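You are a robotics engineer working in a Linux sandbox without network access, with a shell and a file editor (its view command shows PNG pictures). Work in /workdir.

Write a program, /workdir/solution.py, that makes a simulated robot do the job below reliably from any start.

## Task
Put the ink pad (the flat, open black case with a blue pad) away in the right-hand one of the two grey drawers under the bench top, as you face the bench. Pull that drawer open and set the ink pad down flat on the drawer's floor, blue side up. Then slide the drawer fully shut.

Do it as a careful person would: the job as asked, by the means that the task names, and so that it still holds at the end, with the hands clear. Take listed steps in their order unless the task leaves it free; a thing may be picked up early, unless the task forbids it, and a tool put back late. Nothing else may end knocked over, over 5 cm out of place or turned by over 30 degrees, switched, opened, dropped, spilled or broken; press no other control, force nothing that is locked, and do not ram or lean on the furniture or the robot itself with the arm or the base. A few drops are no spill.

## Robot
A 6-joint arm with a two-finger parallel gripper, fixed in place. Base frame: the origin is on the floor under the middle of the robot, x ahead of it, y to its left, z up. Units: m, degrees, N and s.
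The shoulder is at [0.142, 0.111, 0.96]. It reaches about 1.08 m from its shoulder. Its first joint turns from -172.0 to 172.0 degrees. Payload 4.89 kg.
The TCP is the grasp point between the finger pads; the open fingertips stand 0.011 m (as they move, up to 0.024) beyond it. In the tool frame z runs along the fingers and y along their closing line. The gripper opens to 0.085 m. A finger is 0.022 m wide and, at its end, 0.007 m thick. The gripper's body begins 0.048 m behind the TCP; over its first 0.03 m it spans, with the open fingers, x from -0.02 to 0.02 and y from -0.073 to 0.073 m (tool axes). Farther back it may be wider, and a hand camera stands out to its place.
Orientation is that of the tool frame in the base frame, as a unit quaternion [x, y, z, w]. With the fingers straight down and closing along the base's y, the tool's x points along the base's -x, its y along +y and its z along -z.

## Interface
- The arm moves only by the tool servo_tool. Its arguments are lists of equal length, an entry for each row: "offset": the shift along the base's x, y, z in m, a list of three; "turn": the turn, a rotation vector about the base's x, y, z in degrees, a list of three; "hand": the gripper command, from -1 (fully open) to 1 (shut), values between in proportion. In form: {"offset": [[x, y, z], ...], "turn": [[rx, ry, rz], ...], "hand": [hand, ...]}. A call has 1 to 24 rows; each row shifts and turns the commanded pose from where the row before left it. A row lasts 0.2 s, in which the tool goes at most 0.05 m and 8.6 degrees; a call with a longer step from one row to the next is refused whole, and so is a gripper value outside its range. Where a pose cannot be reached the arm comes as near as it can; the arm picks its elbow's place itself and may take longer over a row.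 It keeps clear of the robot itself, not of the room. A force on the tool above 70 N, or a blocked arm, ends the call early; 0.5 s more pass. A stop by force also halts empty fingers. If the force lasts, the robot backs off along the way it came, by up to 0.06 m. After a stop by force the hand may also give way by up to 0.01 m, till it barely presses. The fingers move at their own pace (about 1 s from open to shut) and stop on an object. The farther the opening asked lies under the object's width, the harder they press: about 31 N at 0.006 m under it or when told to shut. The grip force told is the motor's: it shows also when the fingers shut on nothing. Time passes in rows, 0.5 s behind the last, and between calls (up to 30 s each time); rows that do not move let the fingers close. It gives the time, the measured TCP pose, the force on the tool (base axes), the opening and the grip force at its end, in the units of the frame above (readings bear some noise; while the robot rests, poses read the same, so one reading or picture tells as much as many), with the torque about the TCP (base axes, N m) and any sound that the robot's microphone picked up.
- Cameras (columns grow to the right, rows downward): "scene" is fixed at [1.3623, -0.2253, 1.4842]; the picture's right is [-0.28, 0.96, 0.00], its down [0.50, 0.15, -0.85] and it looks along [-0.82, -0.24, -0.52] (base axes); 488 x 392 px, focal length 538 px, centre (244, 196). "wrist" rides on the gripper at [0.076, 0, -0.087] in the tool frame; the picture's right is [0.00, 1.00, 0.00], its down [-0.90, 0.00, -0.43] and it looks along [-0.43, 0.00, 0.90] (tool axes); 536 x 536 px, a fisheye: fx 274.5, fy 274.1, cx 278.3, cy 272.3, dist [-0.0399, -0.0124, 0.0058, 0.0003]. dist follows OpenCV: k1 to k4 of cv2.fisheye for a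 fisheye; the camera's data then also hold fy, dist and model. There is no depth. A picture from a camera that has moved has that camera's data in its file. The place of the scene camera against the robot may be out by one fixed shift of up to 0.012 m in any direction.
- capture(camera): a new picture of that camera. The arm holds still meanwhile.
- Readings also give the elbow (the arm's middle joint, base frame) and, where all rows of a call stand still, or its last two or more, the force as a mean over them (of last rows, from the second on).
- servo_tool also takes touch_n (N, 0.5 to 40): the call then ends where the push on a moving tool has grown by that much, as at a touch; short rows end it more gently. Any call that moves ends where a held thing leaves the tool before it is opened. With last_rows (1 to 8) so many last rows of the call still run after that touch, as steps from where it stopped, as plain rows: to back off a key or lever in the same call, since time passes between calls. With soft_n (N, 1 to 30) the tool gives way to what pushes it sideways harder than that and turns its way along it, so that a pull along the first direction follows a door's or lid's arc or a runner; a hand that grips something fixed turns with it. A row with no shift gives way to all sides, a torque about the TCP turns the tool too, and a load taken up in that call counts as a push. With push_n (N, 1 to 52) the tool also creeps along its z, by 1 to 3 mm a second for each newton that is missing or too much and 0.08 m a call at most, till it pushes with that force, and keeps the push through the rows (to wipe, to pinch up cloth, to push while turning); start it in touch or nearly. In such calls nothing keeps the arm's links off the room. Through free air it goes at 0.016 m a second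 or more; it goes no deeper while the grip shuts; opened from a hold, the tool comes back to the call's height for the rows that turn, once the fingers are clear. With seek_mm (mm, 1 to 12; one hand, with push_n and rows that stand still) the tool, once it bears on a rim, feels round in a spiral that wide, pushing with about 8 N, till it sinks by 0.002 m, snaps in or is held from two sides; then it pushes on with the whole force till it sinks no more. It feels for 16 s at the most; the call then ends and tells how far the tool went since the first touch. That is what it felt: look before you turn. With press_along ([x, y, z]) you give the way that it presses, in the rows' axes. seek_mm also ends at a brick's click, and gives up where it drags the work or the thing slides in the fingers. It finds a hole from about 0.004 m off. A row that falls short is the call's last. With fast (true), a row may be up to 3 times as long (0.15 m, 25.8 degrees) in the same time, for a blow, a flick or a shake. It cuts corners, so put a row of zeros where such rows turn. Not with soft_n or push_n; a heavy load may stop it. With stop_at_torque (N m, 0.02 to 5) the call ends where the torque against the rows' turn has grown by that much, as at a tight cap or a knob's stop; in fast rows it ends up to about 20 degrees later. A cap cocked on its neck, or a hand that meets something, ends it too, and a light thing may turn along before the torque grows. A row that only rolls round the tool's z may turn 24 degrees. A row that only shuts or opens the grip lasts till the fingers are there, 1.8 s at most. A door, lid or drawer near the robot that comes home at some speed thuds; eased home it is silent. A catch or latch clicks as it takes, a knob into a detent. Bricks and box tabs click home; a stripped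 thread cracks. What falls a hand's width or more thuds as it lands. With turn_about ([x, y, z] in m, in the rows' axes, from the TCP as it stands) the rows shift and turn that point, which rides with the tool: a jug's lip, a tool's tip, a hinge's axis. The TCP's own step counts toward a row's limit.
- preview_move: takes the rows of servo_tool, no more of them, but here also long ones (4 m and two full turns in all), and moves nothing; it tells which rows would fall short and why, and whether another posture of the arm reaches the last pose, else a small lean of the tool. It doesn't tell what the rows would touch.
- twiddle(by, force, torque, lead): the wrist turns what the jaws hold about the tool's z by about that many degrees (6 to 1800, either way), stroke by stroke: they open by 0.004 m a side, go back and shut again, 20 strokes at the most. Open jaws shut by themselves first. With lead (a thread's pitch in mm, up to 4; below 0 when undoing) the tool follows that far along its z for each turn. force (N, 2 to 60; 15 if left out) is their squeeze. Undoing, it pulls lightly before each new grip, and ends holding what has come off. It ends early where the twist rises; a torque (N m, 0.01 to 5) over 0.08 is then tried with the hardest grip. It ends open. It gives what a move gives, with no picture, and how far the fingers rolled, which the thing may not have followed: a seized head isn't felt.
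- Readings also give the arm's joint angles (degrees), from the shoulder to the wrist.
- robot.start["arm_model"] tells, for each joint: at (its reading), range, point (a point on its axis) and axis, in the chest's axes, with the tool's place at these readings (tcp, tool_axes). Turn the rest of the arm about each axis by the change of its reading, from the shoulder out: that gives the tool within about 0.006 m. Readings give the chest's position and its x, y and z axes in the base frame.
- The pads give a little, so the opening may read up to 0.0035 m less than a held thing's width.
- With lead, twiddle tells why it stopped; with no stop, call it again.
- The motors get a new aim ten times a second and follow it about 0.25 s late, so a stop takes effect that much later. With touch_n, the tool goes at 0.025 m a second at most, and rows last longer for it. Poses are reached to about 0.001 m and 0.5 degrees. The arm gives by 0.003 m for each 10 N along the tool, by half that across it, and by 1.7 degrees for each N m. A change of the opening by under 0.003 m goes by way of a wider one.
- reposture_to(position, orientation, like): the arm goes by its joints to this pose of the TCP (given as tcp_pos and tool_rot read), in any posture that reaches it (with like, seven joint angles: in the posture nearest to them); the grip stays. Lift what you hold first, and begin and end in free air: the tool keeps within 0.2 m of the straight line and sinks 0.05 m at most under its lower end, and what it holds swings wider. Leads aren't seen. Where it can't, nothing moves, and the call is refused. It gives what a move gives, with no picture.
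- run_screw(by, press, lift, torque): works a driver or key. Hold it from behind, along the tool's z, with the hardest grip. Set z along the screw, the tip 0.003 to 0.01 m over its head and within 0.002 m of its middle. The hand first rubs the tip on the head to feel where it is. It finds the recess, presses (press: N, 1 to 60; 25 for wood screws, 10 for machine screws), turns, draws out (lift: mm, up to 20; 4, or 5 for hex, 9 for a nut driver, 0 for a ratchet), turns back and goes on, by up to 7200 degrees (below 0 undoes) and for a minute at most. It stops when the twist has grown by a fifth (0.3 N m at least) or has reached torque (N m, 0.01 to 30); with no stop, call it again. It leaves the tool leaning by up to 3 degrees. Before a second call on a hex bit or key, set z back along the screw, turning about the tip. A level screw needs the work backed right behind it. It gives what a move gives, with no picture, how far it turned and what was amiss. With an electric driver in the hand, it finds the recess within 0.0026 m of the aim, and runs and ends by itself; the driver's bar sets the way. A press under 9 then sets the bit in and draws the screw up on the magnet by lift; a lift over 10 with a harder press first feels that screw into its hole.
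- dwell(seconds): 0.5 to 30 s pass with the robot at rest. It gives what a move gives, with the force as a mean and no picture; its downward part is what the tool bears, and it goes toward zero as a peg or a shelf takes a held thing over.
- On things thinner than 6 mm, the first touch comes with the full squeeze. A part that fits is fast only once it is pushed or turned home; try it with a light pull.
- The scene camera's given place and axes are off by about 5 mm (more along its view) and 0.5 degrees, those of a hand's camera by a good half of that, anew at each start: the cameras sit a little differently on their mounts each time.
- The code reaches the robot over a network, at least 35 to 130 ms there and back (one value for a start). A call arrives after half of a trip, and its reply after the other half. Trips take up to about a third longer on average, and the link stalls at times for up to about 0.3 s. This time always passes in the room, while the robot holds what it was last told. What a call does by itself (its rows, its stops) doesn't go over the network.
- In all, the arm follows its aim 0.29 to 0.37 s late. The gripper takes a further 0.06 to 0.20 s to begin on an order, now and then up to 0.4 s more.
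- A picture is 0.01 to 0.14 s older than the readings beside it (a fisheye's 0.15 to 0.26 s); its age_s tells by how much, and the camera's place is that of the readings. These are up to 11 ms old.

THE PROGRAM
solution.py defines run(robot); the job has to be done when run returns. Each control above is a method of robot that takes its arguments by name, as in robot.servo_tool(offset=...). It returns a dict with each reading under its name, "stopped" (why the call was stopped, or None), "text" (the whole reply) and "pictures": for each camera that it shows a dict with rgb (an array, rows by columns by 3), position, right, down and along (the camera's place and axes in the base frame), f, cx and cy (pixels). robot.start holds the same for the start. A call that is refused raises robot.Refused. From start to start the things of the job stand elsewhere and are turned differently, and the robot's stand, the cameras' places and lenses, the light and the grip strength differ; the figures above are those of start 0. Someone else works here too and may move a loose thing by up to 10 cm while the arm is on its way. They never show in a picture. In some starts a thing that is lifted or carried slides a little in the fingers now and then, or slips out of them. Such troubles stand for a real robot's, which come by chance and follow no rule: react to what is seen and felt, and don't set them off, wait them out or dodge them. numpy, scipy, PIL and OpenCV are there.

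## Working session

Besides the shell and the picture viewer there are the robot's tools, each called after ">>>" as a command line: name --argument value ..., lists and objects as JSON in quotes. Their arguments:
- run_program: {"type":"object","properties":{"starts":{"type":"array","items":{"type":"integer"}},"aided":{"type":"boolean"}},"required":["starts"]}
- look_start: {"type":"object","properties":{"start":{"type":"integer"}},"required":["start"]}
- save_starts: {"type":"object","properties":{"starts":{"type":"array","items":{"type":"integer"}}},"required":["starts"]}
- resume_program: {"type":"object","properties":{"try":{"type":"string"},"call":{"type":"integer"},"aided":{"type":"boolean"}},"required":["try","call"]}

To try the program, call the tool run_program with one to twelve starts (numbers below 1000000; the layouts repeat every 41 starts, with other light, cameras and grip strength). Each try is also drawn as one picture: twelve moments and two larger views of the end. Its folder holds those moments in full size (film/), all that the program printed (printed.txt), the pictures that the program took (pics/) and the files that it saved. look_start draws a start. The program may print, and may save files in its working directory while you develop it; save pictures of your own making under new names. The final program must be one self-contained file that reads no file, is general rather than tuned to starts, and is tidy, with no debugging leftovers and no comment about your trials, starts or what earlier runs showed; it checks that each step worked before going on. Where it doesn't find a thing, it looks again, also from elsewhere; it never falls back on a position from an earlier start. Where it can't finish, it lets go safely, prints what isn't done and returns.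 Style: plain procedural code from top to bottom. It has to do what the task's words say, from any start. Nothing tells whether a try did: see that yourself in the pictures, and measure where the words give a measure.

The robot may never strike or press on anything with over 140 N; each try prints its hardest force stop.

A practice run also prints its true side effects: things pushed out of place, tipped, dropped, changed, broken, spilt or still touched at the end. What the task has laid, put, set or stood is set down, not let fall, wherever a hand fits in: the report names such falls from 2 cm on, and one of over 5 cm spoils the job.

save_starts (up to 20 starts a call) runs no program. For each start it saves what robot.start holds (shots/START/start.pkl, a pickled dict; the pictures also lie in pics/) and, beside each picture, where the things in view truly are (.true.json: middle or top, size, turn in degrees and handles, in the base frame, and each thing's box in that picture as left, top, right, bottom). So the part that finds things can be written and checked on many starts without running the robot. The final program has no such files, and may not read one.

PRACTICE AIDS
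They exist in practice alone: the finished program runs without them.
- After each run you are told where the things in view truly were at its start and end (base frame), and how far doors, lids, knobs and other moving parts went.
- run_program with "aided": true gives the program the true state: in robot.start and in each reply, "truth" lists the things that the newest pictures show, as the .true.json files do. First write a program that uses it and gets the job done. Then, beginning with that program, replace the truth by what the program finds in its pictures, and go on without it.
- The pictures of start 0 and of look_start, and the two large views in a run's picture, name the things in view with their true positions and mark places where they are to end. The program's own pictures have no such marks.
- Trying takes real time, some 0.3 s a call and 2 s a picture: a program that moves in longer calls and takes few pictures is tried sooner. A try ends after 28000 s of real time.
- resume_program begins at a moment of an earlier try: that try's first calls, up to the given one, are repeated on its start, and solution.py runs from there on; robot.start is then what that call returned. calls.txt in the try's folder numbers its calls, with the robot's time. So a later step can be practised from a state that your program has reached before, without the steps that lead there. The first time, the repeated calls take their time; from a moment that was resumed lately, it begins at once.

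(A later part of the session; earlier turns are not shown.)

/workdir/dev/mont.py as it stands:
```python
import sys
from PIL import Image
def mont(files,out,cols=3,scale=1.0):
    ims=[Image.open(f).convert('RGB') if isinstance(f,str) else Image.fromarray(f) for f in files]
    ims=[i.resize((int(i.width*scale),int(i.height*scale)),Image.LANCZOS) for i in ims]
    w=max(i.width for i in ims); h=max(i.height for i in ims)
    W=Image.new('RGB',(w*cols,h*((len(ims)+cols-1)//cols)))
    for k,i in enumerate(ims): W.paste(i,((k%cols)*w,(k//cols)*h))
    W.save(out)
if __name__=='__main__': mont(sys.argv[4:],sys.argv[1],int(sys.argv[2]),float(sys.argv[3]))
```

```bash
cd /workdir; cat src/c_see.py
```

```text
# ---------------------------------------------------------------- seeing the ink pad

def blueness(rgb):
    rgb = rgb.astype(np.float32)
    return (rgb[..., 2] - 0.6 * rgb[..., 0] - 0.4 * rgb[..., 1]) / (rgb[..., 2] + rgb[..., 0] + 20)


def blue_outlines(pic):
    """Outlines of the deep blue patches in a picture, the largest first."""
    blue = cv2.GaussianBlur(blueness(pic["rgb"]), (0, 0), 0.8)
    mask = cv2.morphologyEx((blue > 0.22).astype(np.uint8), cv2.MORPH_OPEN, np.ones((3, 3)))
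    found, _ = cv2.findContours(mask, cv2.RETR_EXTERNAL, cv2.CHAIN_APPROX_NONE)
    found = sorted((c for c in found if cv2.contourArea(c) > 60), key=cv2.contourArea, reverse=True)
    return [c[:, 0].astype(float) for c in found]


def lid_contrast(pic, centre, side, support_z):
    """How much darker than its surroundings the rim of a lid on this side of the base would be."""
    along = np.cross(side, UP)
    middle = at_height(centre + HALF_SPACING * side, support_z + 0.007)
    steps = np.linspace(-0.8, 0.8, 15)
    across = np.arange(-0.006, 0.0161, 0.001)
    scores = []
    for out, reach, run in ((side, HALF_WIDTH / 2, along * CASE_LENGTH / 2),
                            (along, CASE_LENGTH / 2, side * HALF_WIDTH / 2),
                            (-along, CASE_LENGTH / 2, side * HALF_WIDTH / 2)):
        grey = colours(pic, lattice(middle + reach * out, out, across, run, steps)).mean(-1)
        rim, outside = grey[:, :11].min(1), np.median(grey[:, 14:], axis=1)
        scores.append((outside - rim) / (outside + 5))
    return float(np.mean(np.clip(scores, 0, 0.6)))


def find_pad(pic, support_z, allowed=lambda centre: True):
    """The ink pad lying on a level support: the middle of its blue patch and the way to its lid."""
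    best = None
    for outline in blue_outlines(pic):
        flat = onto_level(pic, outline, support_z + BLUE_HEIGHT)
        corners = cv2.boxPoints(cv2.minAreaRect(flat[:, :2].astype(np.float32))).astype(float)
        short, long = sorted((corners[1] - corners[0], corners[2] - corners[1]), key=np.linalg.norm)
        centre = at_height(corners.mean(0), support_z + BLUE_HEIGHT)
        pixel = np.linalg.norm(centre - pic["position"]) / pic["f"]
        length, width = np.linalg.norm(long), np.linalg.norm(short)
        misfit = max(abs(length + pixel - BLUE_LENGTH), abs(width + pixel - BLUE_WIDTH))
        if misfit > 0.012 + 3 * pixel or not allowed(centre):
            continue
        if cv2.contourArea(flat[:, :2].astype(np.float32)) < 0.65 * length * width:
            continue
        side = unit(level(short))
        contrasts = [lid_contrast(pic, centre, s, support_z) for s in (side, -side)]
        score = max(contrasts) - 10 * misfit
        if max(contrasts) > 0.15 and (best is None or score > best.score):
            lid = side if contrasts[0] > contrasts[1] else -side
            best = SimpleNamespace(centre=centre, lid=lid, score=score, misfit=misfit, contrasts=contrasts, size=(length+pixel,width+pixel))
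    return best


# ---------------------------------------------------------------- seeing the bench

def find_front_edge(pic, near):
    """The edge of the bench top that faces the robot: a point on it and its outward normal."""
    cell = 0.004
    span = np.arange(-0.6, 0.6, cell)
    points = lattice(at_height(near, BENCH_Z), np.array([1.0, 0, 0]), span, np.array([0, 1.0, 0]), span)
    seen = in_view(pic, points)
    rgb = cv2.GaussianBlur(colours(pic, points), (0, 0), 0.8)
    red, warmth = rgb[..., 0], (rgb[..., 0] - rgb[..., 2]) / (rgb[..., 0] + rgb[..., 2] + 1)
    around = seen & (np.hypot(*np.meshgrid(span, span)) < 0.16) & (warmth > 0.02)
    if around.sum() < 300:
        return None
    wood = seen & (red > 0.68 * np.median(red[around])) & (warmth < np.median(warmth[around]) + 0.1)
    wood &= (warmth > 0.4 * np.median(warmth[around])) | (red > np.median(red[around]))
    labels, _ = ndimage.label(ndimage.binary_opening(wood, iterations=2))
    if not labels[around].any():
        return None
    top = ndimage.binary_fill_holes(labels == np.bincount(labels[around & (labels > 0)]).argmax())
    border = top & ~ndimage.binary_erosion(top) & ndimage.binary_erosion(seen, iterations=3)
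    slope_y, slope_x = np.gradient(ndimage.gaussian_filter(top.astype(float), 3))
    spots = points[border][:, :2]
    outward = -np.stack([slope_x[border], slope_y[border]], -1)
    outward /= np.linalg.norm(outward, axis=1, keepdims=True) + 1e-12
    best = np.zeros(len(spots), bool)
    for angle in np.radians(np.arange(0, 360, 0.5)):
        normal = np.array([np.cos(angle), np.sin(angle)])
        offsets = spots @ normal
        facing = (outward @ normal > 0.9) & (offsets < -0.15) & (abs(offsets - near[:2] @ normal) < 0.45)
        ordered = np.sort(offsets[facing])
        counts = np.searchsorted(ordered, ordered + 2 * cell) - np.arange(len(ordered))
        if len(ordered) and counts.max() > best.sum():
            low = ordered[counts.argmax()]
            best = facing & (offsets >= low) & (offsets <= low + 2 * cell)
    if best.sum() * cell < 0.25:
        return None
    middle = spots[best].mean(0)
    normal = level(np.linalg.svd(spots[best] - middle, full_matrices=False)[2][1])
    normal *= -np.sign(normal[:2] @ middle)
    point = at_height(near, BENCH_Z) + normal * ((middle - near[:2]) @ normal[:2])
    return point, normal


def find_bars(pic, origin, out, sideways, heights):
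    """Bright level bars of a handle's length on a dark ground, looked for in an upright plane."""
    right = np.cross(UP, out)
    cell = 0.002
    us, vs = np.arange(*sideways, cell), np.arange(*heights, cell / 2)
    points = lattice(origin, right, us, UP, vs)
    rgb = colours(pic, points)
    grey = np.log(rgb.mean(-1) + 10)
    ground = np.maximum(np.roll(grey, 13, 0), np.roll(grey, -13, 0))
    ridge = ndimage.maximum_filter1d(ndimage.uniform_filter1d(grey, 5, 0) - ground, 5, 0)
    ridge *= in_view(pic, points)
    steady = ndimage.percentile_filter(ridge, 25, size=(1, int(0.85 * HANDLE_LENGTH / cell)))
    beyond = ndimage.uniform_filter1d(np.maximum(ridge, 0), 20, 1)
    reach = int((HANDLE_LENGTH / 2 + 0.04) / cell)
    score = steady - np.maximum(np.roll(beyond, reach, 1), np.roll(beyond, -reach, 1))
    score[:25], score[-25:], score[:, :reach], score[:, -reach:] = 0, 0, 0, 0
    bars = []
    while score.max() > 0.12:
        row, col = np.unravel_index(score.argmax(), score.shape)
        strength = score.max()
        score[max(row - 40, 0):row + 40, max(col - reach * 2, 0):col + reach * 2] = 0
        profile = np.median(grey[row - 20:row + 21, col - 22:col + 23], axis=1)
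        dark = max(profile[:5].mean(), profile[-5:].mean())
        lit = np.flatnonzero(profile > dark + 0.3 * (profile.max() - dark))
        middle = row - 20 + (lit[0] + lit[-1]) / 2
        line = grey[int(middle) - 3:int(middle) + 4, col - reach:col + reach + 1].max(0)
        ends = np.flatnonzero(line > dark + 0.4 * (np.median(line[reach - 20:reach + 20]) - dark))
        length = (ends[-1] - ends[0]) * cell
        around = np.log(rgb[[row - 22, row - 16, row + 16, row + 22], col - reach:col + reach] + 10).reshape(-1, 3)
        spread = np.percentile(abs(around - np.median(around, axis=0)).max(-1), 75)
        if 0.7 < length / HANDLE_LENGTH < 1.4 and spread < 0.2:
            u = us[col - reach] + cell * (ends[0] + ends[-1]) / 2
            bars.append(origin + u * right + (vs[0] + middle * cell / 2) * UP)
            DBG.append((round(strength,2),round(length,3),round(float(spread),2)))
    return bars
DBG=[]

def front_goes_on(pic, handle, out, side):
    """Whether another drawer front adjoins this handle's drawer, on its right (1) or left (-1)."""
    face = handle - HANDLE_STANDOFF * out
    way = side * np.cross(UP, out)
    heights = np.linspace(-0.05, 0.02, 8)
    own = colours(pic, lattice(face, way, DRAWER_WIDTH / 2 - np.linspace(0.04, 0.08, 8), UP, heights))
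    beside = colours(pic, lattice(face, way, DRAWER_WIDTH / 2 + np.linspace(0.04, 0.11, 8), UP, heights))
    tint = np.median(own.reshape(-1, 3), axis=0)
    DBG.append(round(float(np.median(abs(np.log((beside + 10) / (tint + 10))).max(-1))),2))
    return np.median(abs(np.log((beside + 10) / (tint + 10))).max(-1)) < 0.15


def crossing(sightings):
    """The point nearest to some lines of sight, each given by a camera's place and a point on it."""
    matrix, vector = np.zeros((3, 3)), np.zeros(3)
    for eye, point in sightings:
        way = unit(point - eye)
        across = (np.eye(3) - np.outer(way, way)) / np.linalg.norm(point - eye) ** 2
        matrix += across
        vector += across @ eye
    return np.linalg.solve(matrix, vector)


def camera_error(pic, tcp, axes, width):
    """How far the hand camera sits from its given place (its own axes), going by the open fingers."""
    tip = np.linspace([0.7 * FINGER_HALF_WIDTH, 1, OPEN_TIP], [-0.7 * FINGER_HALF_WIDTH, 1, OPEN_TIP], 8)
    side = np.linspace([-FINGER_HALF_WIDTH, 1, OPEN_TIP - 0.004], [-FINGER_HALF_WIDTH, 1, OPEN_TIP - 0.024], 8)
    edges = np.vstack([np.vstack([tip, side]) * [1, s * width / 2, 1] for s in (1, -1)])
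    outward = np.tile(np.repeat([[0, 0, 0.001], [-0.001, 0, 0]], 8, axis=0), (2, 1))
    inner, outer = (tcp + (edges + s * outward) @ axes.T for s in (-1.5, 1.5))
    best = np.zeros(3)
    for step, count in ((0.001, 10), (0.00025, 4)):
        span = step * np.arange(-count, count + 1)
        shifts = best + np.stack(np.meshgrid(span, span, span), -1).reshape(-1, 3)
        moved = (shifts @ camera_axes(pic))[:, None]
        light, dark = (np.log(colours(pic, p - moved).mean(-1) + 10) for p in (outer, inner))
        contrast = np.clip(light - dark, -0.3, 1.0).reshape(len(shifts), 4, 8).mean(-1)
        k = contrast.sum(-1).argmax()
        best = shifts[k]
    DBG.append(contrast[k].round(2))
    return best if contrast[k].min() > 0.12 else None
```

```bash
cd /workdir; cat src/d_arm.py dev/trace.py dev/e5.py dev/common.py
```

```text
# ---------------------------------------------------------------- the arm

def arm_model(start):
    """The arm's six joints in the base frame, with limits that keep a margin."""
    model = start["arm_model"]
    axes, chest = np.array(start["chest axes"]), np.array(start["chest position"])
    real = np.linalg.norm(model["axis"], axis=1) > 0.5
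    ranges = np.array(model["range"])[real]
    return SimpleNamespace(
        real=real, at=np.array(model["at"])[real],
        low=ranges[:, 0] + [4, 4, 12, 4, 4, 4], high=ranges[:, 1] - 4,
        points=np.array(model["point"])[real] @ axes + chest,
        axes=np.array([unit(a) for a in np.array(model["axis"])[real] @ axes]),
        tcp=np.array(model["tcp"]) @ axes + chest, tool=(np.array(model["tool_axes"]) @ axes).T)


def forward(arm, joints):
    """The tool's place and axes, and each joint's place and axis."""
    turns = Rotation.from_rotvec(arm.axes * np.radians(joints - arm.at)[:, None]).as_matrix()
    rot, shift, points, axes = np.eye(3), np.zeros(3), [], []
    for point, axis, turn in zip(arm.points, arm.axes, turns):
        points.append(rot @ point + shift)
        axes.append(rot @ axis)
        shift = shift + rot @ (point - turn @ point)
        rot = rot @ turn
    return rot @ arm.tcp + shift, rot @ arm.tool, np.array(points), np.array(axes)


def inverse(arm, joints, p, rot):
    """Joint angles near the given ones that reach a pose, or None."""
    for _ in range(25):
        q, have, points, axes = forward(arm, joints)
        error = np.r_[p - q, 0.3 * Rotation.from_matrix(rot @ have.T).as_rotvec()]
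        if np.linalg.norm(error) < 5e-4:
            return joints
        jac = np.vstack([np.cross(axes, q - points).T, 0.3 * axes.T])
        step = np.degrees(jac.T @ np.linalg.solve(jac @ jac.T + 1e-4 * np.eye(6), error))
        joints = np.clip(joints + step * min(1, 15 / abs(step).max()), arm.low, arm.high)
    return None


def plan_line(arm, joints, p, rot):
    """The turn (degrees) and the last joint angles of a straight move to a pose, or None."""
    p0, rot0 = forward(arm, joints)[:2]
    short = Rotation.from_matrix(rot @ rot0.T).as_rotvec(degrees=True)
    angle = np.linalg.norm(short)
    turns = [short]
    if angle > 5 and abs(short[2]) > 0.85 * angle:
        turns.append(short * (1 - 360 / angle))
    for turn in turns:
        count = int(max(np.linalg.norm(p - p0) / 0.06, np.linalg.norm(turn) / 15)) + 1
        q = joints
        for s in np.arange(1, count + 1) / count:
            q = inverse(arm, q, p0 + s * (p - p0), Rotation.from_rotvec(s * turn, degrees=True).as_matrix() @ rot0)
            if q is None:
                break
        else:
            return turn, q
    return None


def joints_now(job):
    return np.array(job.now["joint angles"])[job.arm.real]


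def place_now(job):
    return np.array(job.now["tcp_pos"])


def axes_now(job):
    return Rotation.from_quat(job.now["tool_rot"]).as_matrix()


def plan(job, poses):
    """The joint angles after straight moves through these poses, or None if the arm can't follow."""
    joints = joints_now(job)
    for p, rot in poses:
        line = plan_line(job.arm, joints, p, rot)
        if line is None:
            return None
        joints = line[1]
    return joints


def tool_frame(x, toward=None, lean=0.0):
    """Tool axes with the fingers leaning from straight down by some degrees toward a level direction."""
    z = -UP if toward is None else toward * np.sin(np.radians(lean)) - UP * np.cos(np.radians(lean))
    x = unit(x - z * (x @ z))
    return np.column_stack([x, np.cross(z, x), z])


def send(job, offsets, turns, **options):
    """Runs rows in as many calls as it takes; tells whether they ran to their end."""
    for k in range(0, len(offsets), 24):
        rows = np.asarray(offsets[k:k + 24], float).tolist()
        job.now = job.robot.servo_tool(offset=rows, turn=np.asarray(turns[k:k + 24], float).tolist(),
                                       hand=[job.hand] * len(rows), **options)
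        trace(job)
        if job.now["stopped"]:
            return False
    return True


def move(job, p, rot=None, speed=0.2, rest=2, **options):
    """Moves the tool straight to a pose, easing in and out; tells whether nothing stopped it."""
    shift = p - place_now(job)
    turn = np.zeros(3)
    if rot is not None:
        line = plan_line(job.arm, joints_now(job), p, rot)
        short = Rotation.from_matrix(rot @ axes_now(job).T).as_rotvec(degrees=True)
        turn = short if line is None or np.linalg.norm(line[0]) < 180 else line[0]
    rows = max(np.linalg.norm(shift) / (ROW_TIME * speed), np.linalg.norm(turn) / 8)
    count = int(rows) + 3
    shares = np.minimum(1, np.minimum(np.arange(1, count + 1), np.arange(count, 0, -1)) / 2)
    shares = np.r_[shares / shares.sum(), np.zeros(rest)][:, None]
    return send(job, shares * shift, shares * turn, **options)


def go(job, p, rot=None, speed=0.2):
    """A move through free air, which has to get there."""
    for _ in range(2):
        if not move(job, p, rot, speed) and "force" in job.now["stopped"]:
            raise Unfinished("the hand met something on its way")
        if np.linalg.norm(place_now(job) - p) < 0.01:
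            return
    raise Unfinished("the arm can't reach a place that it needs")


def feel(job, shift, force, step=0.003):
    """Moves slowly until the tool touches something; tells whether it did."""
    count = int(np.linalg.norm(shift) / step) + 1
    return not send(job, [shift / count] * count, np.zeros((count, 3)), touch_n=force)


def set_opening(job, width, **options):
    job.hand = float(np.clip(1 - 2 * width / FULL_OPENING, -1, 1))
    send(job, np.zeros((4, 3)), np.zeros((4, 3)), **options)


def look(job, camera="wrist"):
    pic = dict(job.robot.capture(camera=camera)["pictures"][camera])
    if camera == "wrist":
        pic["position"] = pic["position"] + job.camera_shift @ camera_axes(pic)
    return pic


def trace(job):
    r=job.now
    extra={k:v for k,v in r.items() if not k.startswith('stopped') and k not in ('mean force','text', 'clock', 'tcp_pos', 'tool_rot', 'contact_force', 'wrist_torque', 'width', 'gripper_force', 'joint angles', 'elbow', "joints allow a turn about the tool's z of", 'chest position', 'chest axes', 'truth', 'pictures')}
    print('  .',r['clock'],r['tcp_pos'],'F',r.get('mean force',r['contact_force']),'w',r['width'],'J',[int(j) for j in r['joint angles']],(r['stopped'] or '')[:70],extra or '')

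def run(robot):
    import json
    job=SimpleNamespace(robot=robot,arm=arm_model(robot.start),now=robot.start,hand=-1.0,camera_shift=np.zeros(3))
    T={t['name']:t for t in robot.start['truth']}; h=np.array(T['right bench drawer']['handles'][0])
    log=[]
    def shot(name):
        r=robot.capture(camera='wrist'); import pickle
        pickle.dump(dict(pic=r['pictures']['wrist'],truth=r['truth'],now=job.now,pad=pad.centre,edge=(e,n),T=T),open(name+'.pkl','wb'))
        return {t['name']:t for t in r['truth']}
    pad=find_pad(robot.start['pictures']['scene'],BENCH_Z)
    e,n=find_front_edge(robot.start['pictures']['scene'],pad.centre); rt=np.cross(UP,n)
    go(job,at_height(e+0.2*n,1.0),tool_frame(n,-n,22)); shot('v1')
    go(job,at_height(h+0.2*n,0.82),tool_frame(n,-n,50)); shot('v2')
    R=tool_frame(rt,-n,70)
    go(job,h-R[:,2]*0.16,R); set_opening(job,0.045)
    go(job,h-R[:,2]*0.07); shot('v3')
    go(job,h-R[:,2]*0.16); set_opening(job,0.085)
    foot=job.arm.points[0]
    out=unit(level(pad.centre-foot))
    go(job,at_height(h+0.15*n,1.0),tool_frame(rt))
    go(job,at_height(pad.centre-0.1*out,1.0),tool_frame(-out,out,10)); t=shot('v4')['ink pad']
    y=np.radians(t['yaw']); a=np.array([np.cos(y),np.sin(y),0]); b=np.array([np.sin(y),-np.cos(y),0]); g=np.array(t['centre'])+0.034*b
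    if a@out<0: a=-a
    for lean in (0,5,10,15,20,25,30):
        for sgn in (-1,1):
            R=tool_frame(sgn*a,a,lean); p=at_height(g,0.868)-0.045*R[:,2]
            if plan(job,[(place_now(job),R),(p,R)]) is not None:
                go(job,place_now(job),R); go(job,p,R); shot('v5'); print('lean',lean); go(job,place_now(job)-0.1*out+0.05*UP); return
import pickle, json, glob, os, sys, numpy as np, cv2
from PIL import Image
sys.path.insert(0,'/workdir/dev')
from mont import mont
SRC=''.join(open(f).read() for f in sorted(glob.glob('/workdir/src/*.py')))
exec(compile(SRC,'SRC','exec'),globals())
def load_start(i):
    s=pickle.load(open(f'/workdir/shots/{i}/start.pkl','rb')); th={}
    for c in ('scene','wrist'):
        for t in json.load(open(f'/workdir/shots/{i}/pics/000_{c}.true.json'))['things']: th[t['name']]=t
    return s,th
def load_pic(f):
    c=json.load(open(f[:-4]+'.json')); c={k:(np.array(v) if isinstance(v,list) else v) for k,v in c.items()}
    c['rgb']=np.array(Image.open(f).convert('RGB')); return c
def true_pad(t):
    y=np.radians(t['yaw']); b=np.array([np.sin(y),-np.cos(y),0])
    return np.array(t['centre'])+0.037*b, -b
def true_bench(t):
    n=unit(t['axis']); return np.array(t['handles'][0]), n, np.cross(UP,n)
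```

```bash
cd /workdir; cat dev/e3.py; echo ------; cat dev/e4.py; echo -----; cat dev/lib0.py | head -120; cat shots/0/pics/000_scene.true.json; ls runs/006_start8 runs/006_start8/pics runs/010_start1
```

```text
def run(robot):
    S.r=robot.start; S.hand=1
    T=truth(snap(robot,'s','scene')); print(T)
    d=T['right bench drawer']; pad=T['ink pad']
    n=np.array(d['axis']); n/=np.linalg.norm(n); h=np.array(d['handles'][0]); rt=np.cross(UP,n)
    c=np.array(pad['centre'])
    y=np.radians(pad['yaw']); a=np.array([np.cos(y),np.sin(y),0]); b=np.array([np.sin(y),-np.cos(y),0])
    if a@rt<0: a=-a
    R=frame(a,-UP)
    for off in (-0.037*b,-0.072*b,-0.037*b+0.06*a,-0.012*b):
        go(robot,c+off+UP*0.045,R); go(robot,c+off+UP*0.045,R)
        go(robot,c+off+UP*0.0,touch_n=2,settle=0,step=0.003)
        go(robot,c+off+UP*0.045)
    g=c+0.037*b; g[2]=0.85
    go(robot,g+UP*0.06,w=0.085,settle=5); go(robot,g+UP*0.06); snap(robot,'a')
    go(robot,g+UP*0.0,touch_n=2,settle=0,step=0.003); snap(robot,'b')
    go(robot,pose(S.r)[0]+UP*0.0065); snap(robot,'b2')
    go(robot,w=0,settle=4); snap(robot,'c')
    go(robot,pose(S.r)[0]+UP*0.03,step=0.01,settle=8); print(truth(snap(robot,'d'))['ink pad']); snap(robot,'ds','scene')
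    p=h-n*0.15; p[2]=0.91
    go(robot,p,frame(rt,-UP),step=0.025); print(truth(snap(robot,'e'))['ink pad'])
    p[2]=0.70
    go(robot,p,step=0.025); snap(robot,'f')
    p[2]=0.66
    go(robot,p,touch_n=3,step=0.003,settle=0); print(truth(snap(robot,'g'))['ink pad']); snap(robot,'gs','scene')
    go(robot,w=0.085,settle=3)
    p[2]=0.85
    go(robot,p);print(truth(snap(robot,'h'))['ink pad'])
------
def rep(robot):
    t=truth(robot.capture(camera='wrist')).get('ink pad')
    p,R=pose(S.r)
    if t: print('   rel',np.round((np.array(t['centre'])-p)@R,4),'tilt',t['tilt'],'z',t['centre'][2],'t',S.r['clock'])
def run(robot):
    S.r=robot.start; S.hand=1
    T=truth(snap(robot,'s','scene'))
    d=T['right bench drawer']; pad=T['ink pad']
    n=np.array(d['axis']); n/=np.linalg.norm(n); h=np.array(d['handles'][0]); rt=np.cross(UP,n)
    c=np.array(pad['centre'])
    y=np.radians(pad['yaw']); a=np.array([np.cos(y),np.sin(y),0]); b=np.array([np.sin(y),-np.cos(y),0])
    if a@rt<0: a=-a
    R=frame(a,-UP)
    g=c+0.034*b; g[2]=0.85
    go(robot,g+UP*0.06,R,w=0.085,settle=5); go(robot,g+UP*0.03)
    go(robot,g+UP*0.0,touch_n=2,settle=0,step=0.003); snap(robot,'b')
    go(robot,pose(S.r)[0]+UP*0.002)
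    go(robot,w=0,settle=4); rep(robot)
    go(robot,pose(S.r)[0]+UP*0.03,step=0.01); rep(robot)
    p=h-n*0.17; p[2]=0.90
    p0,R0=pose(S.r); rv=Rot.from_matrix(frame(rt,-UP)@R0.T).as_rotvec()
    for k in range(1,6):
        go(robot,p0+(p-p0)*k/5,Rot.from_rotvec(rv*k/5).as_matrix()@R0,step=0.025,settle=0); rep(robot)
    for z in (0.85,0.8,0.75,0.70):
        p[2]=z
        go(robot,p,step=0.025,settle=0); rep(robot)
    p[2]=0.66
    go(robot,p,touch_n=3,step=0.003,settle=0); rep(robot)
    go(robot,w=0.085,settle=3)
    p[2]=0.85
    go(robot,p);print(truth(snap(robot,'h'))['ink pad'])
-----
import numpy as np, pickle, cv2
from scipy.spatial.transform import Rotation as Rot
UP=np.array([0,0,1.])
class S: pass
def pose(r): return np.array(r['tcp_pos']), Rot.from_quat(r['tool_rot']).as_matrix()
def frame(x,z):
    z=np.array(z,float); z/=np.linalg.norm(z); x=np.array(x,float); x=x-z*(x@z); x/=np.linalg.norm(x)
    return np.column_stack([x,np.cross(z,x),z])
def hand_for(w): return float(np.clip(1-2*w/0.085,-1,1))
def go(robot,p=None,R=None,w=None,step=0.04,astep=8.0,settle=2,**kw):
    p0,R0=pose(S.r)
    if R is None: R=R0
    if p is None: p=p0
    if w is not None: S.hand=hand_for(w)
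    d=np.array(p)-p0; rv=Rot.from_matrix(R@R0.T).as_rotvec(degrees=True)
    n=max(1,int(np.ceil(max(np.linalg.norm(d)/step,np.linalg.norm(rv)/astep))))
    O=[list(d/n)]*n+[[0,0,0]]*settle; T=[list(rv/n)]*n+[[0,0,0]]*settle
    for k in range(0,len(O),24):
        S.r=robot.servo_tool(offset=O[k:k+24],turn=T[k:k+24],hand=[S.hand]*len(O[k:k+24]),**kw)
        if S.r['stopped']: print('STOP',S.r['stopped'][:60]); break
    q,_=pose(S.r)
    print('go',np.round(q,4),'err',np.round(q-p,4),'F',S.r.get('mean force',S.r['contact_force']),'T',S.r['wrist_torque'],'w',S.r['width'],S.r['gripper_force'],{k:v for k,v in S.r.items() if not k.startswith('stopped') and k not in ('mean force','text', 'clock', 'tcp_pos', 'tool_rot', 'contact_force', 'wrist_torque', 'width', 'gripper_force', 'joint angles', 'elbow', "joints allow a turn about the tool's z of", 'chest position', 'chest axes', 'truth', 'pictures')})
    return S.r
def snap(robot,name,cam='wrist'):
    r=robot.capture(camera=cam); r['state']=S.r
    pickle.dump(r,open(name+'.pkl','wb'))
    return r
def truth(r):
    return {t['name']:t for t in r['truth']}
{"time_s": 0.0, "things": [{"name": "right bench drawer", "centre": [0.611, -0.873, 0.691], "handles": [[0.611, -0.673, 0.73]], "moves": "slides", "axis": [0.0, 1.0, 0.0], "now": 0.0, "shut_open": [0.0, 0.38], "box": [51, 211, 171, 392]}, {"name": "ink pad", "centre": [0.52, -0.8, 0.858], "size": [0.11, 0.144, 0.016], "yaw": 9.0, "tilt": 0, "foot_top_z": [0.85, 0.866], "box": [55, 192, 138, 230]}]}runs/006_start8:
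a.pkl
b.pkl
c.pkl
calls.txt
cs.pkl
d.pkl
ds.pkl
e.pkl
f.pkl
film
film.png
g.pkl
h.pkl
hs.pkl
pics
printed.txt
solution.py

runs/006_start8/pics:
000_scene.json
000_scene.png
000_wrist.json
000_wrist.png
009_wrist.json
009_wrist.png
012_wrist.json
012_wrist.png
014_wrist.json
014_wrist.png
015_scene.json
015_scene.png
020_wrist.json
020_wrist.png
021_scene.json
021_scene.png
026_wrist.json
026_wrist.png
028_wrist.json
028_wrist.png
030_wrist.json
030_wrist.png
035_wrist.json
035_wrist.png
036_scene.json
036_scene.png

runs/010_start1:
calls.txt
film
film.png
pics
printed.txt
solution.py
v1.pkl
v2.pkl
v3.pkl
v4.pkl
v5.pkl
```

View /workdir/start0/pics/000_scene.png

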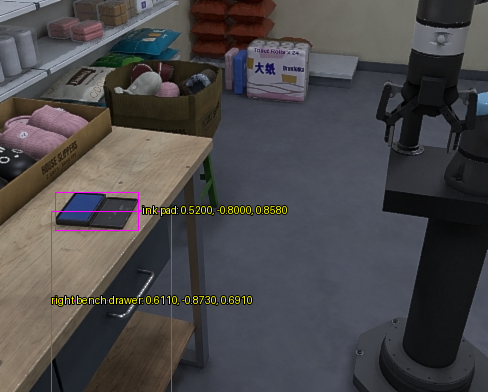

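View /workdir/runs/006_start8/film.png

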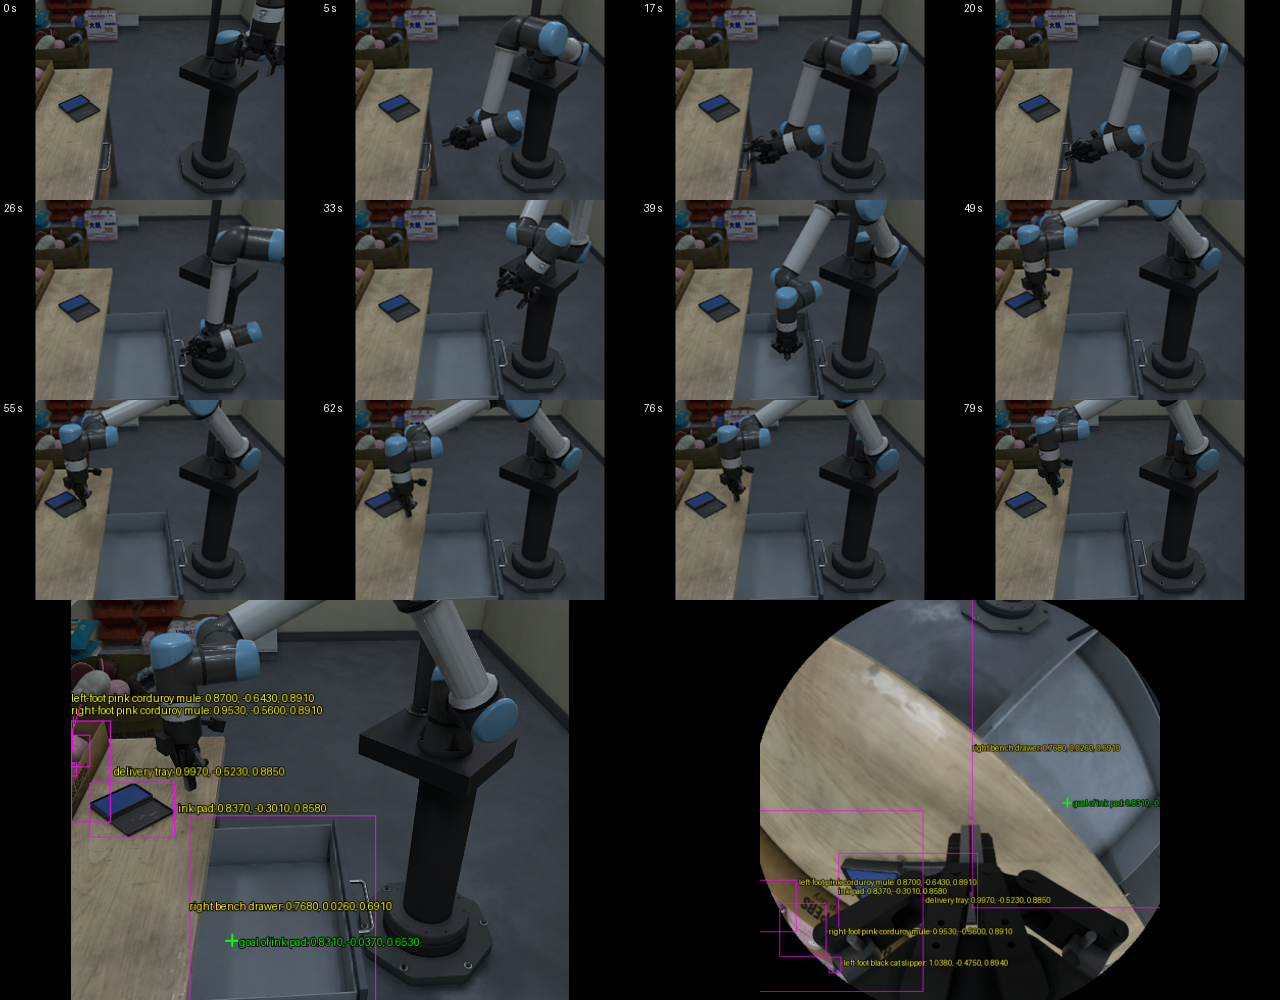

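```bash
cd /workdir; ls runs/007_start8/pics runs/008_start8/pics; cat runs/008_start8/printed.txt | cut -c1-220; echo; cat runs/007_start8/printed.txt | cut -c1-220 | tail -22; python3 dev/mont.py dev/v.png 4 0.7 $(ls runs/008_start8/pics/*wrist.png | tail -14)
```

```text
runs/007_start8/pics:
061_scene.json
061_scene.png
084_wrist.json
084_wrist.png
087_wrist.json
087_wrist.png
089_wrist.json
089_wrist.png
091_wrist.json
091_wrist.png
094_wrist.json
094_wrist.png
095_scene.json
095_scene.png
097_wrist.json
097_wrist.png
100_wrist.json
100_wrist.png
104_wrist.json
104_wrist.png
105_scene.json
105_scene.png
108_wrist.json
108_wrist.png

runs/008_start8/pics:
062_scene.json
062_scene.png
067_wrist.json
067_wrist.png
070_wrist.json
070_wrist.png
073_wrist.json
073_wrist.png
075_wrist.json
075_wrist.png
077_wrist.json
077_wrist.png
080_wrist.json
080_wrist.png
082_wrist.json
082_wrist.png
084_wrist.json
084_wrist.png
086_wrist.json
086_wrist.png
089_wrist.json
089_wrist.png
091_wrist.json
091_wrist.png
093_wrist.json
093_wrist.png
095_wrist.json
095_wrist.png
099_wrist.json
099_wrist.png
go [ 0.8352 -0.3364  0.9103] err [-0.0012 -0.0014  0.0003] F [0.24, -0.25, 0.01] T [0.02, 0.01, -0.01] w 0.0847 0.0 {}
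go [ 0.836  -0.3344  0.8802] err [-0.0004  0.0006  0.0002] F [0.31, -0.1, -0.22] T [-0.03, 0.02, -0.03] w 0.0847 0.1 {}
STOP stopped in row 8: the force on the tool changed by as much a
go [ 0.8356 -0.3348  0.8648] err [-0.0008  0.0002  0.0148] F [-0.9, -0.2, 1.1] T [0.01, 0.01, 0.01] w 0.0847 0.2 {}
go [ 0.8349 -0.334   0.867 ] err [-0.0007  0.0008  0.0002] F [-0.22, -0.06, 0.32] T [0.02, 0.03, -0.01] w 0.0847 0.0 {}
go [ 0.8353 -0.3342  0.8685] err [ 0.0004 -0.0002  0.0015] F [-0.21, 0.25, 2.08] T [0.18, -0.19, -0.02] w 0.0759 27.3 {}
   rel [-0.0021  0.0342  0.0106] tilt 0 z 0.858 t 87.8
go [ 0.8366 -0.3338  0.8975] err [ 0.0013  0.0004 -0.001 ] F [-0.06, -0.06, -0.78] T [-0.02, -0.04, 0.01] w 0.0759 27.2 {}
   rel [-0.0018  0.0339  0.0104] tilt 1 z 0.887 t 89.8
go [ 0.8174 -0.2567  0.8981] err [-0.0013  0.001   0.0001] F [-0.2, 0.7, -1.2] T [-0.01, 0.0, -0.01] w 0.0759 27.3 {}
   rel [-0.0014  0.0338  0.0101] tilt 1 z 0.888 t 91.5
go [ 0.8016 -0.1815  0.9007] err [0.0008 0.0001 0.0022] F [0.4, 0.3, -0.5] T [0.0, 0.04, 0.01] w 0.0759 27.0 {}
   rel [-0.0018  0.0346  0.0106] tilt 0 z 0.89 t 93.1
go [ 0.7813 -0.1076  0.8967] err [-0.0017 -0.0022 -0.0023] F [-0.2, -0.6, -0.5] T [-0.02, 0.0, 0.01] w 0.0725 26.7 {}
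   rel [-0.002   0.0355  0.0168] tilt 2 z 0.88 t 95.6
go [ 0.7664 -0.0291  0.899 ] err [ 0.0013  0.0002 -0.0005] F [0.3, 0.9, -0.9] T [0.0, -0.04, 0.02] w 0.0725 27.4 {}
   rel [-0.0018  0.0358  0.0169] tilt 2 z 0.882 t 97.3
go [0.746  0.0483 0.8998] err [-0.0012  0.0015 -0.0002] F [-0.3, 0.1, -1.5] T [0.0, 0.03, -0.02] w 0.0725 27.5 {}
   rel [-0.0018  0.0358  0.0169] tilt 2 z 0.883 t 98.9
go [0.7481 0.0459 0.8502] err [ 0.0009 -0.0009  0.0002] F [0.0, 0.0, -0.9] T [-0.02, 0.0, 0.01] w 0.0725 27.7 {}
   rel [-0.002   0.0362  0.0173] tilt 2 z 0.833 t 100.1
go [0.7474 0.0465 0.8008] err [ 0.0002 -0.0003  0.0008] F [-0.3, 0.2, -0.5] T [0.0, -0.02, 0.0] w 0.0725 26.8 {}
   rel [-0.0014  0.036   0.0169] tilt 2 z 0.784 t 101.6
go [0.7466 0.0467 0.7492] err [-0.0006 -0.0001 -0.0008] F [0.4, -0.4, -1.3] T [0.0, -0.02, 0.02] w 0.0725 27.4 {}
   rel [-0.0018  0.0352  0.0173] tilt 2 z 0.732 t 103.0
go [0.7443 0.0495 0.6974] err [-0.0029  0.0027 -0.0026] F [0.1, 0.0, -0.8] T [0.0, -0.01, 0.02] w 0.0725 27.6 {}
   rel [-0.0015  0.0359  0.0165] tilt 2 z 0.681 t 104.2
STOP stopped in row 10: the force on the tool changed by as much 
go [0.7489 0.0461 0.6798] err [ 0.0017 -0.0007  0.0198] F [0.5, 0.1, -1.1] T [-0.02, 0.01, 0.0] w 0.0725 27.2 {}
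   rel [-0.0021  0.0358  0.017 ] tilt 2 z 0.663 t 106.8
go [0.7494 0.0454 0.68  ] err [ 0.0005 -0.0007  0.0002] F [-0.05, 0.13, -0.02] T [0.01, -0.01, 0.0] w 0.085 0.1 {}
go [0.7499 0.0472 0.8501] err [0.0027 0.0004 0.0001] F [-0.07, 0.03, 0.18] T [0.0, 0.0, -0.01] w 0.085 0.1 {}
{'name': 'ink pad', 'centre': [0.725, 0.073, 0.661], 'size': [0.11, 0.144, 0.016], 'yaw': 45.0, 'tilt': 0, 'foot_top_z': [0.653, 0.669]}

go [ 0.8371 -0.2897  0.9033] err [-0.0001 -0.0007  0.0003] F [0.05, -0.12, 0.18] T [0.03, 0.0, -0.01] w 0.0 20.9 {}
STOP stopped in row 11: the force on the tool changed by as much 
go [ 0.8358 -0.289   0.8778] err [-0.0014  0.      0.0198] F [0.1, 0.3, 0.8] T [0.03, -0.02, -0.02] w 0.0 18.1 {}
go [ 0.8348 -0.2896  0.903 ] err [-0.0024 -0.0006  0.    ] F [-0.31, 0.17, 0.33] T [0.01, -0.01, 0.0] w 0.0 20.1 {}
go [ 0.8377 -0.338   0.9098] err [ 0.0013 -0.     -0.0002] F [-0.13, 0.07, 0.33] T [0.02, -0.02, -0.03] w 0.0849 0.0 {}
go [ 0.8372 -0.3376  0.9103] err [0.0008 0.0004 0.0003] F [0.08, 0.13, -0.07] T [0.0, -0.01, -0.03] w 0.0849 0.1 {}
STOP stopped in row 18: the force on the tool changed by as much 
go [ 0.8369 -0.337   0.8647] err [0.0005 0.001  0.0147] F [0.8, -0.5, 1.4] T [0.04, 0.0, 0.04] w 0.0852 0.6 {}
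go [ 0.8378 -0.3361  0.8709] err [ 0.0009  0.0009 -0.0003] F [0.32, 0.12, 0.07] T [-0.01, -0.01, -0.01] w 0.0851 0.0 {}
go [ 0.8377 -0.336   0.871 ] err [-0.0001  0.0001  0.0001] F [0.1, 0.28, 0.12] T [-0.06, -0.06, 0.05] w 0.0761 28.2 {}
go [ 0.8376 -0.3376  0.9011] err [-0.0001 -0.0016  0.0001] F [0.24, -0.02, -0.6] T [-0.03, -0.03, 0.01] w 0.0761 27.3 {}
{'name': 'ink pad', 'centre': [0.837, -0.303, 0.888], 'size': [0.11, 0.144, 0.016], 'yaw': -1.0, 'tilt': 0, 'foot_top_z': [0.88, 0.896]}
go [0.7352 0.0586 0.9104] err [ 0.0021 -0.0023  0.0004] F [-0.02, 0.25, -1.04] T [0.0, -0.01, 0.02] w 0.0722 27.3 {}
{'name': 'ink pad', 'centre': [0.709, 0.083, 0.894], 'size': [0.11, 0.144, 0.016], 'yaw': 45.0, 'tilt': 2, 'foot_top_z': [0.883, 0.904]}
STOP stopped in row 8: the held thing left the tool; the commande
go [0.7347 0.0635 0.7677] err [0.0016 0.0026 0.0677] F [0.1, -0.8, -0.9] T [-0.02, 0.05, 0.02] w 0.0224 1.4 {}
STOP stopped in row 4: the force on the tool changed by as much a
go [0.7341 0.0601 0.6908] err [ 0.001  -0.0008  0.0308] F [0.0, 0.2, 0.3] T [-0.02, 0.01, 0.01] w 0.0 21.8 {}
{'name': 'ink pad', 'centre': [0.729, 0.073, 0.661], 'size': [0.11, 0.144, 0.016], 'yaw': 39.0, 'tilt': 0, 'foot_top_z': [0.653, 0.669]}
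go [0.7342 0.0601 0.6904] err [ 0.0001  0.     -0.0004] F [0.27, -0.15, 0.24] T [0.01, 0.01, -0.01] w 0.0852 0.0 {}
go [0.7328 0.0608 0.8486] err [-0.0003 -0.0001 -0.0014] F [-0.53, -0.23, 0.6] T [0.01, 0.01, 0.02] w 0.0852 0.1 {}
{'name': 'ink pad', 'centre': [0.72, 0.082, 0.661], 'size': [0.11, 0.144, 0.016], 'yaw': 45.0, 'tilt': 0, 'foot_top_z': [0.653, 0.669]}
```

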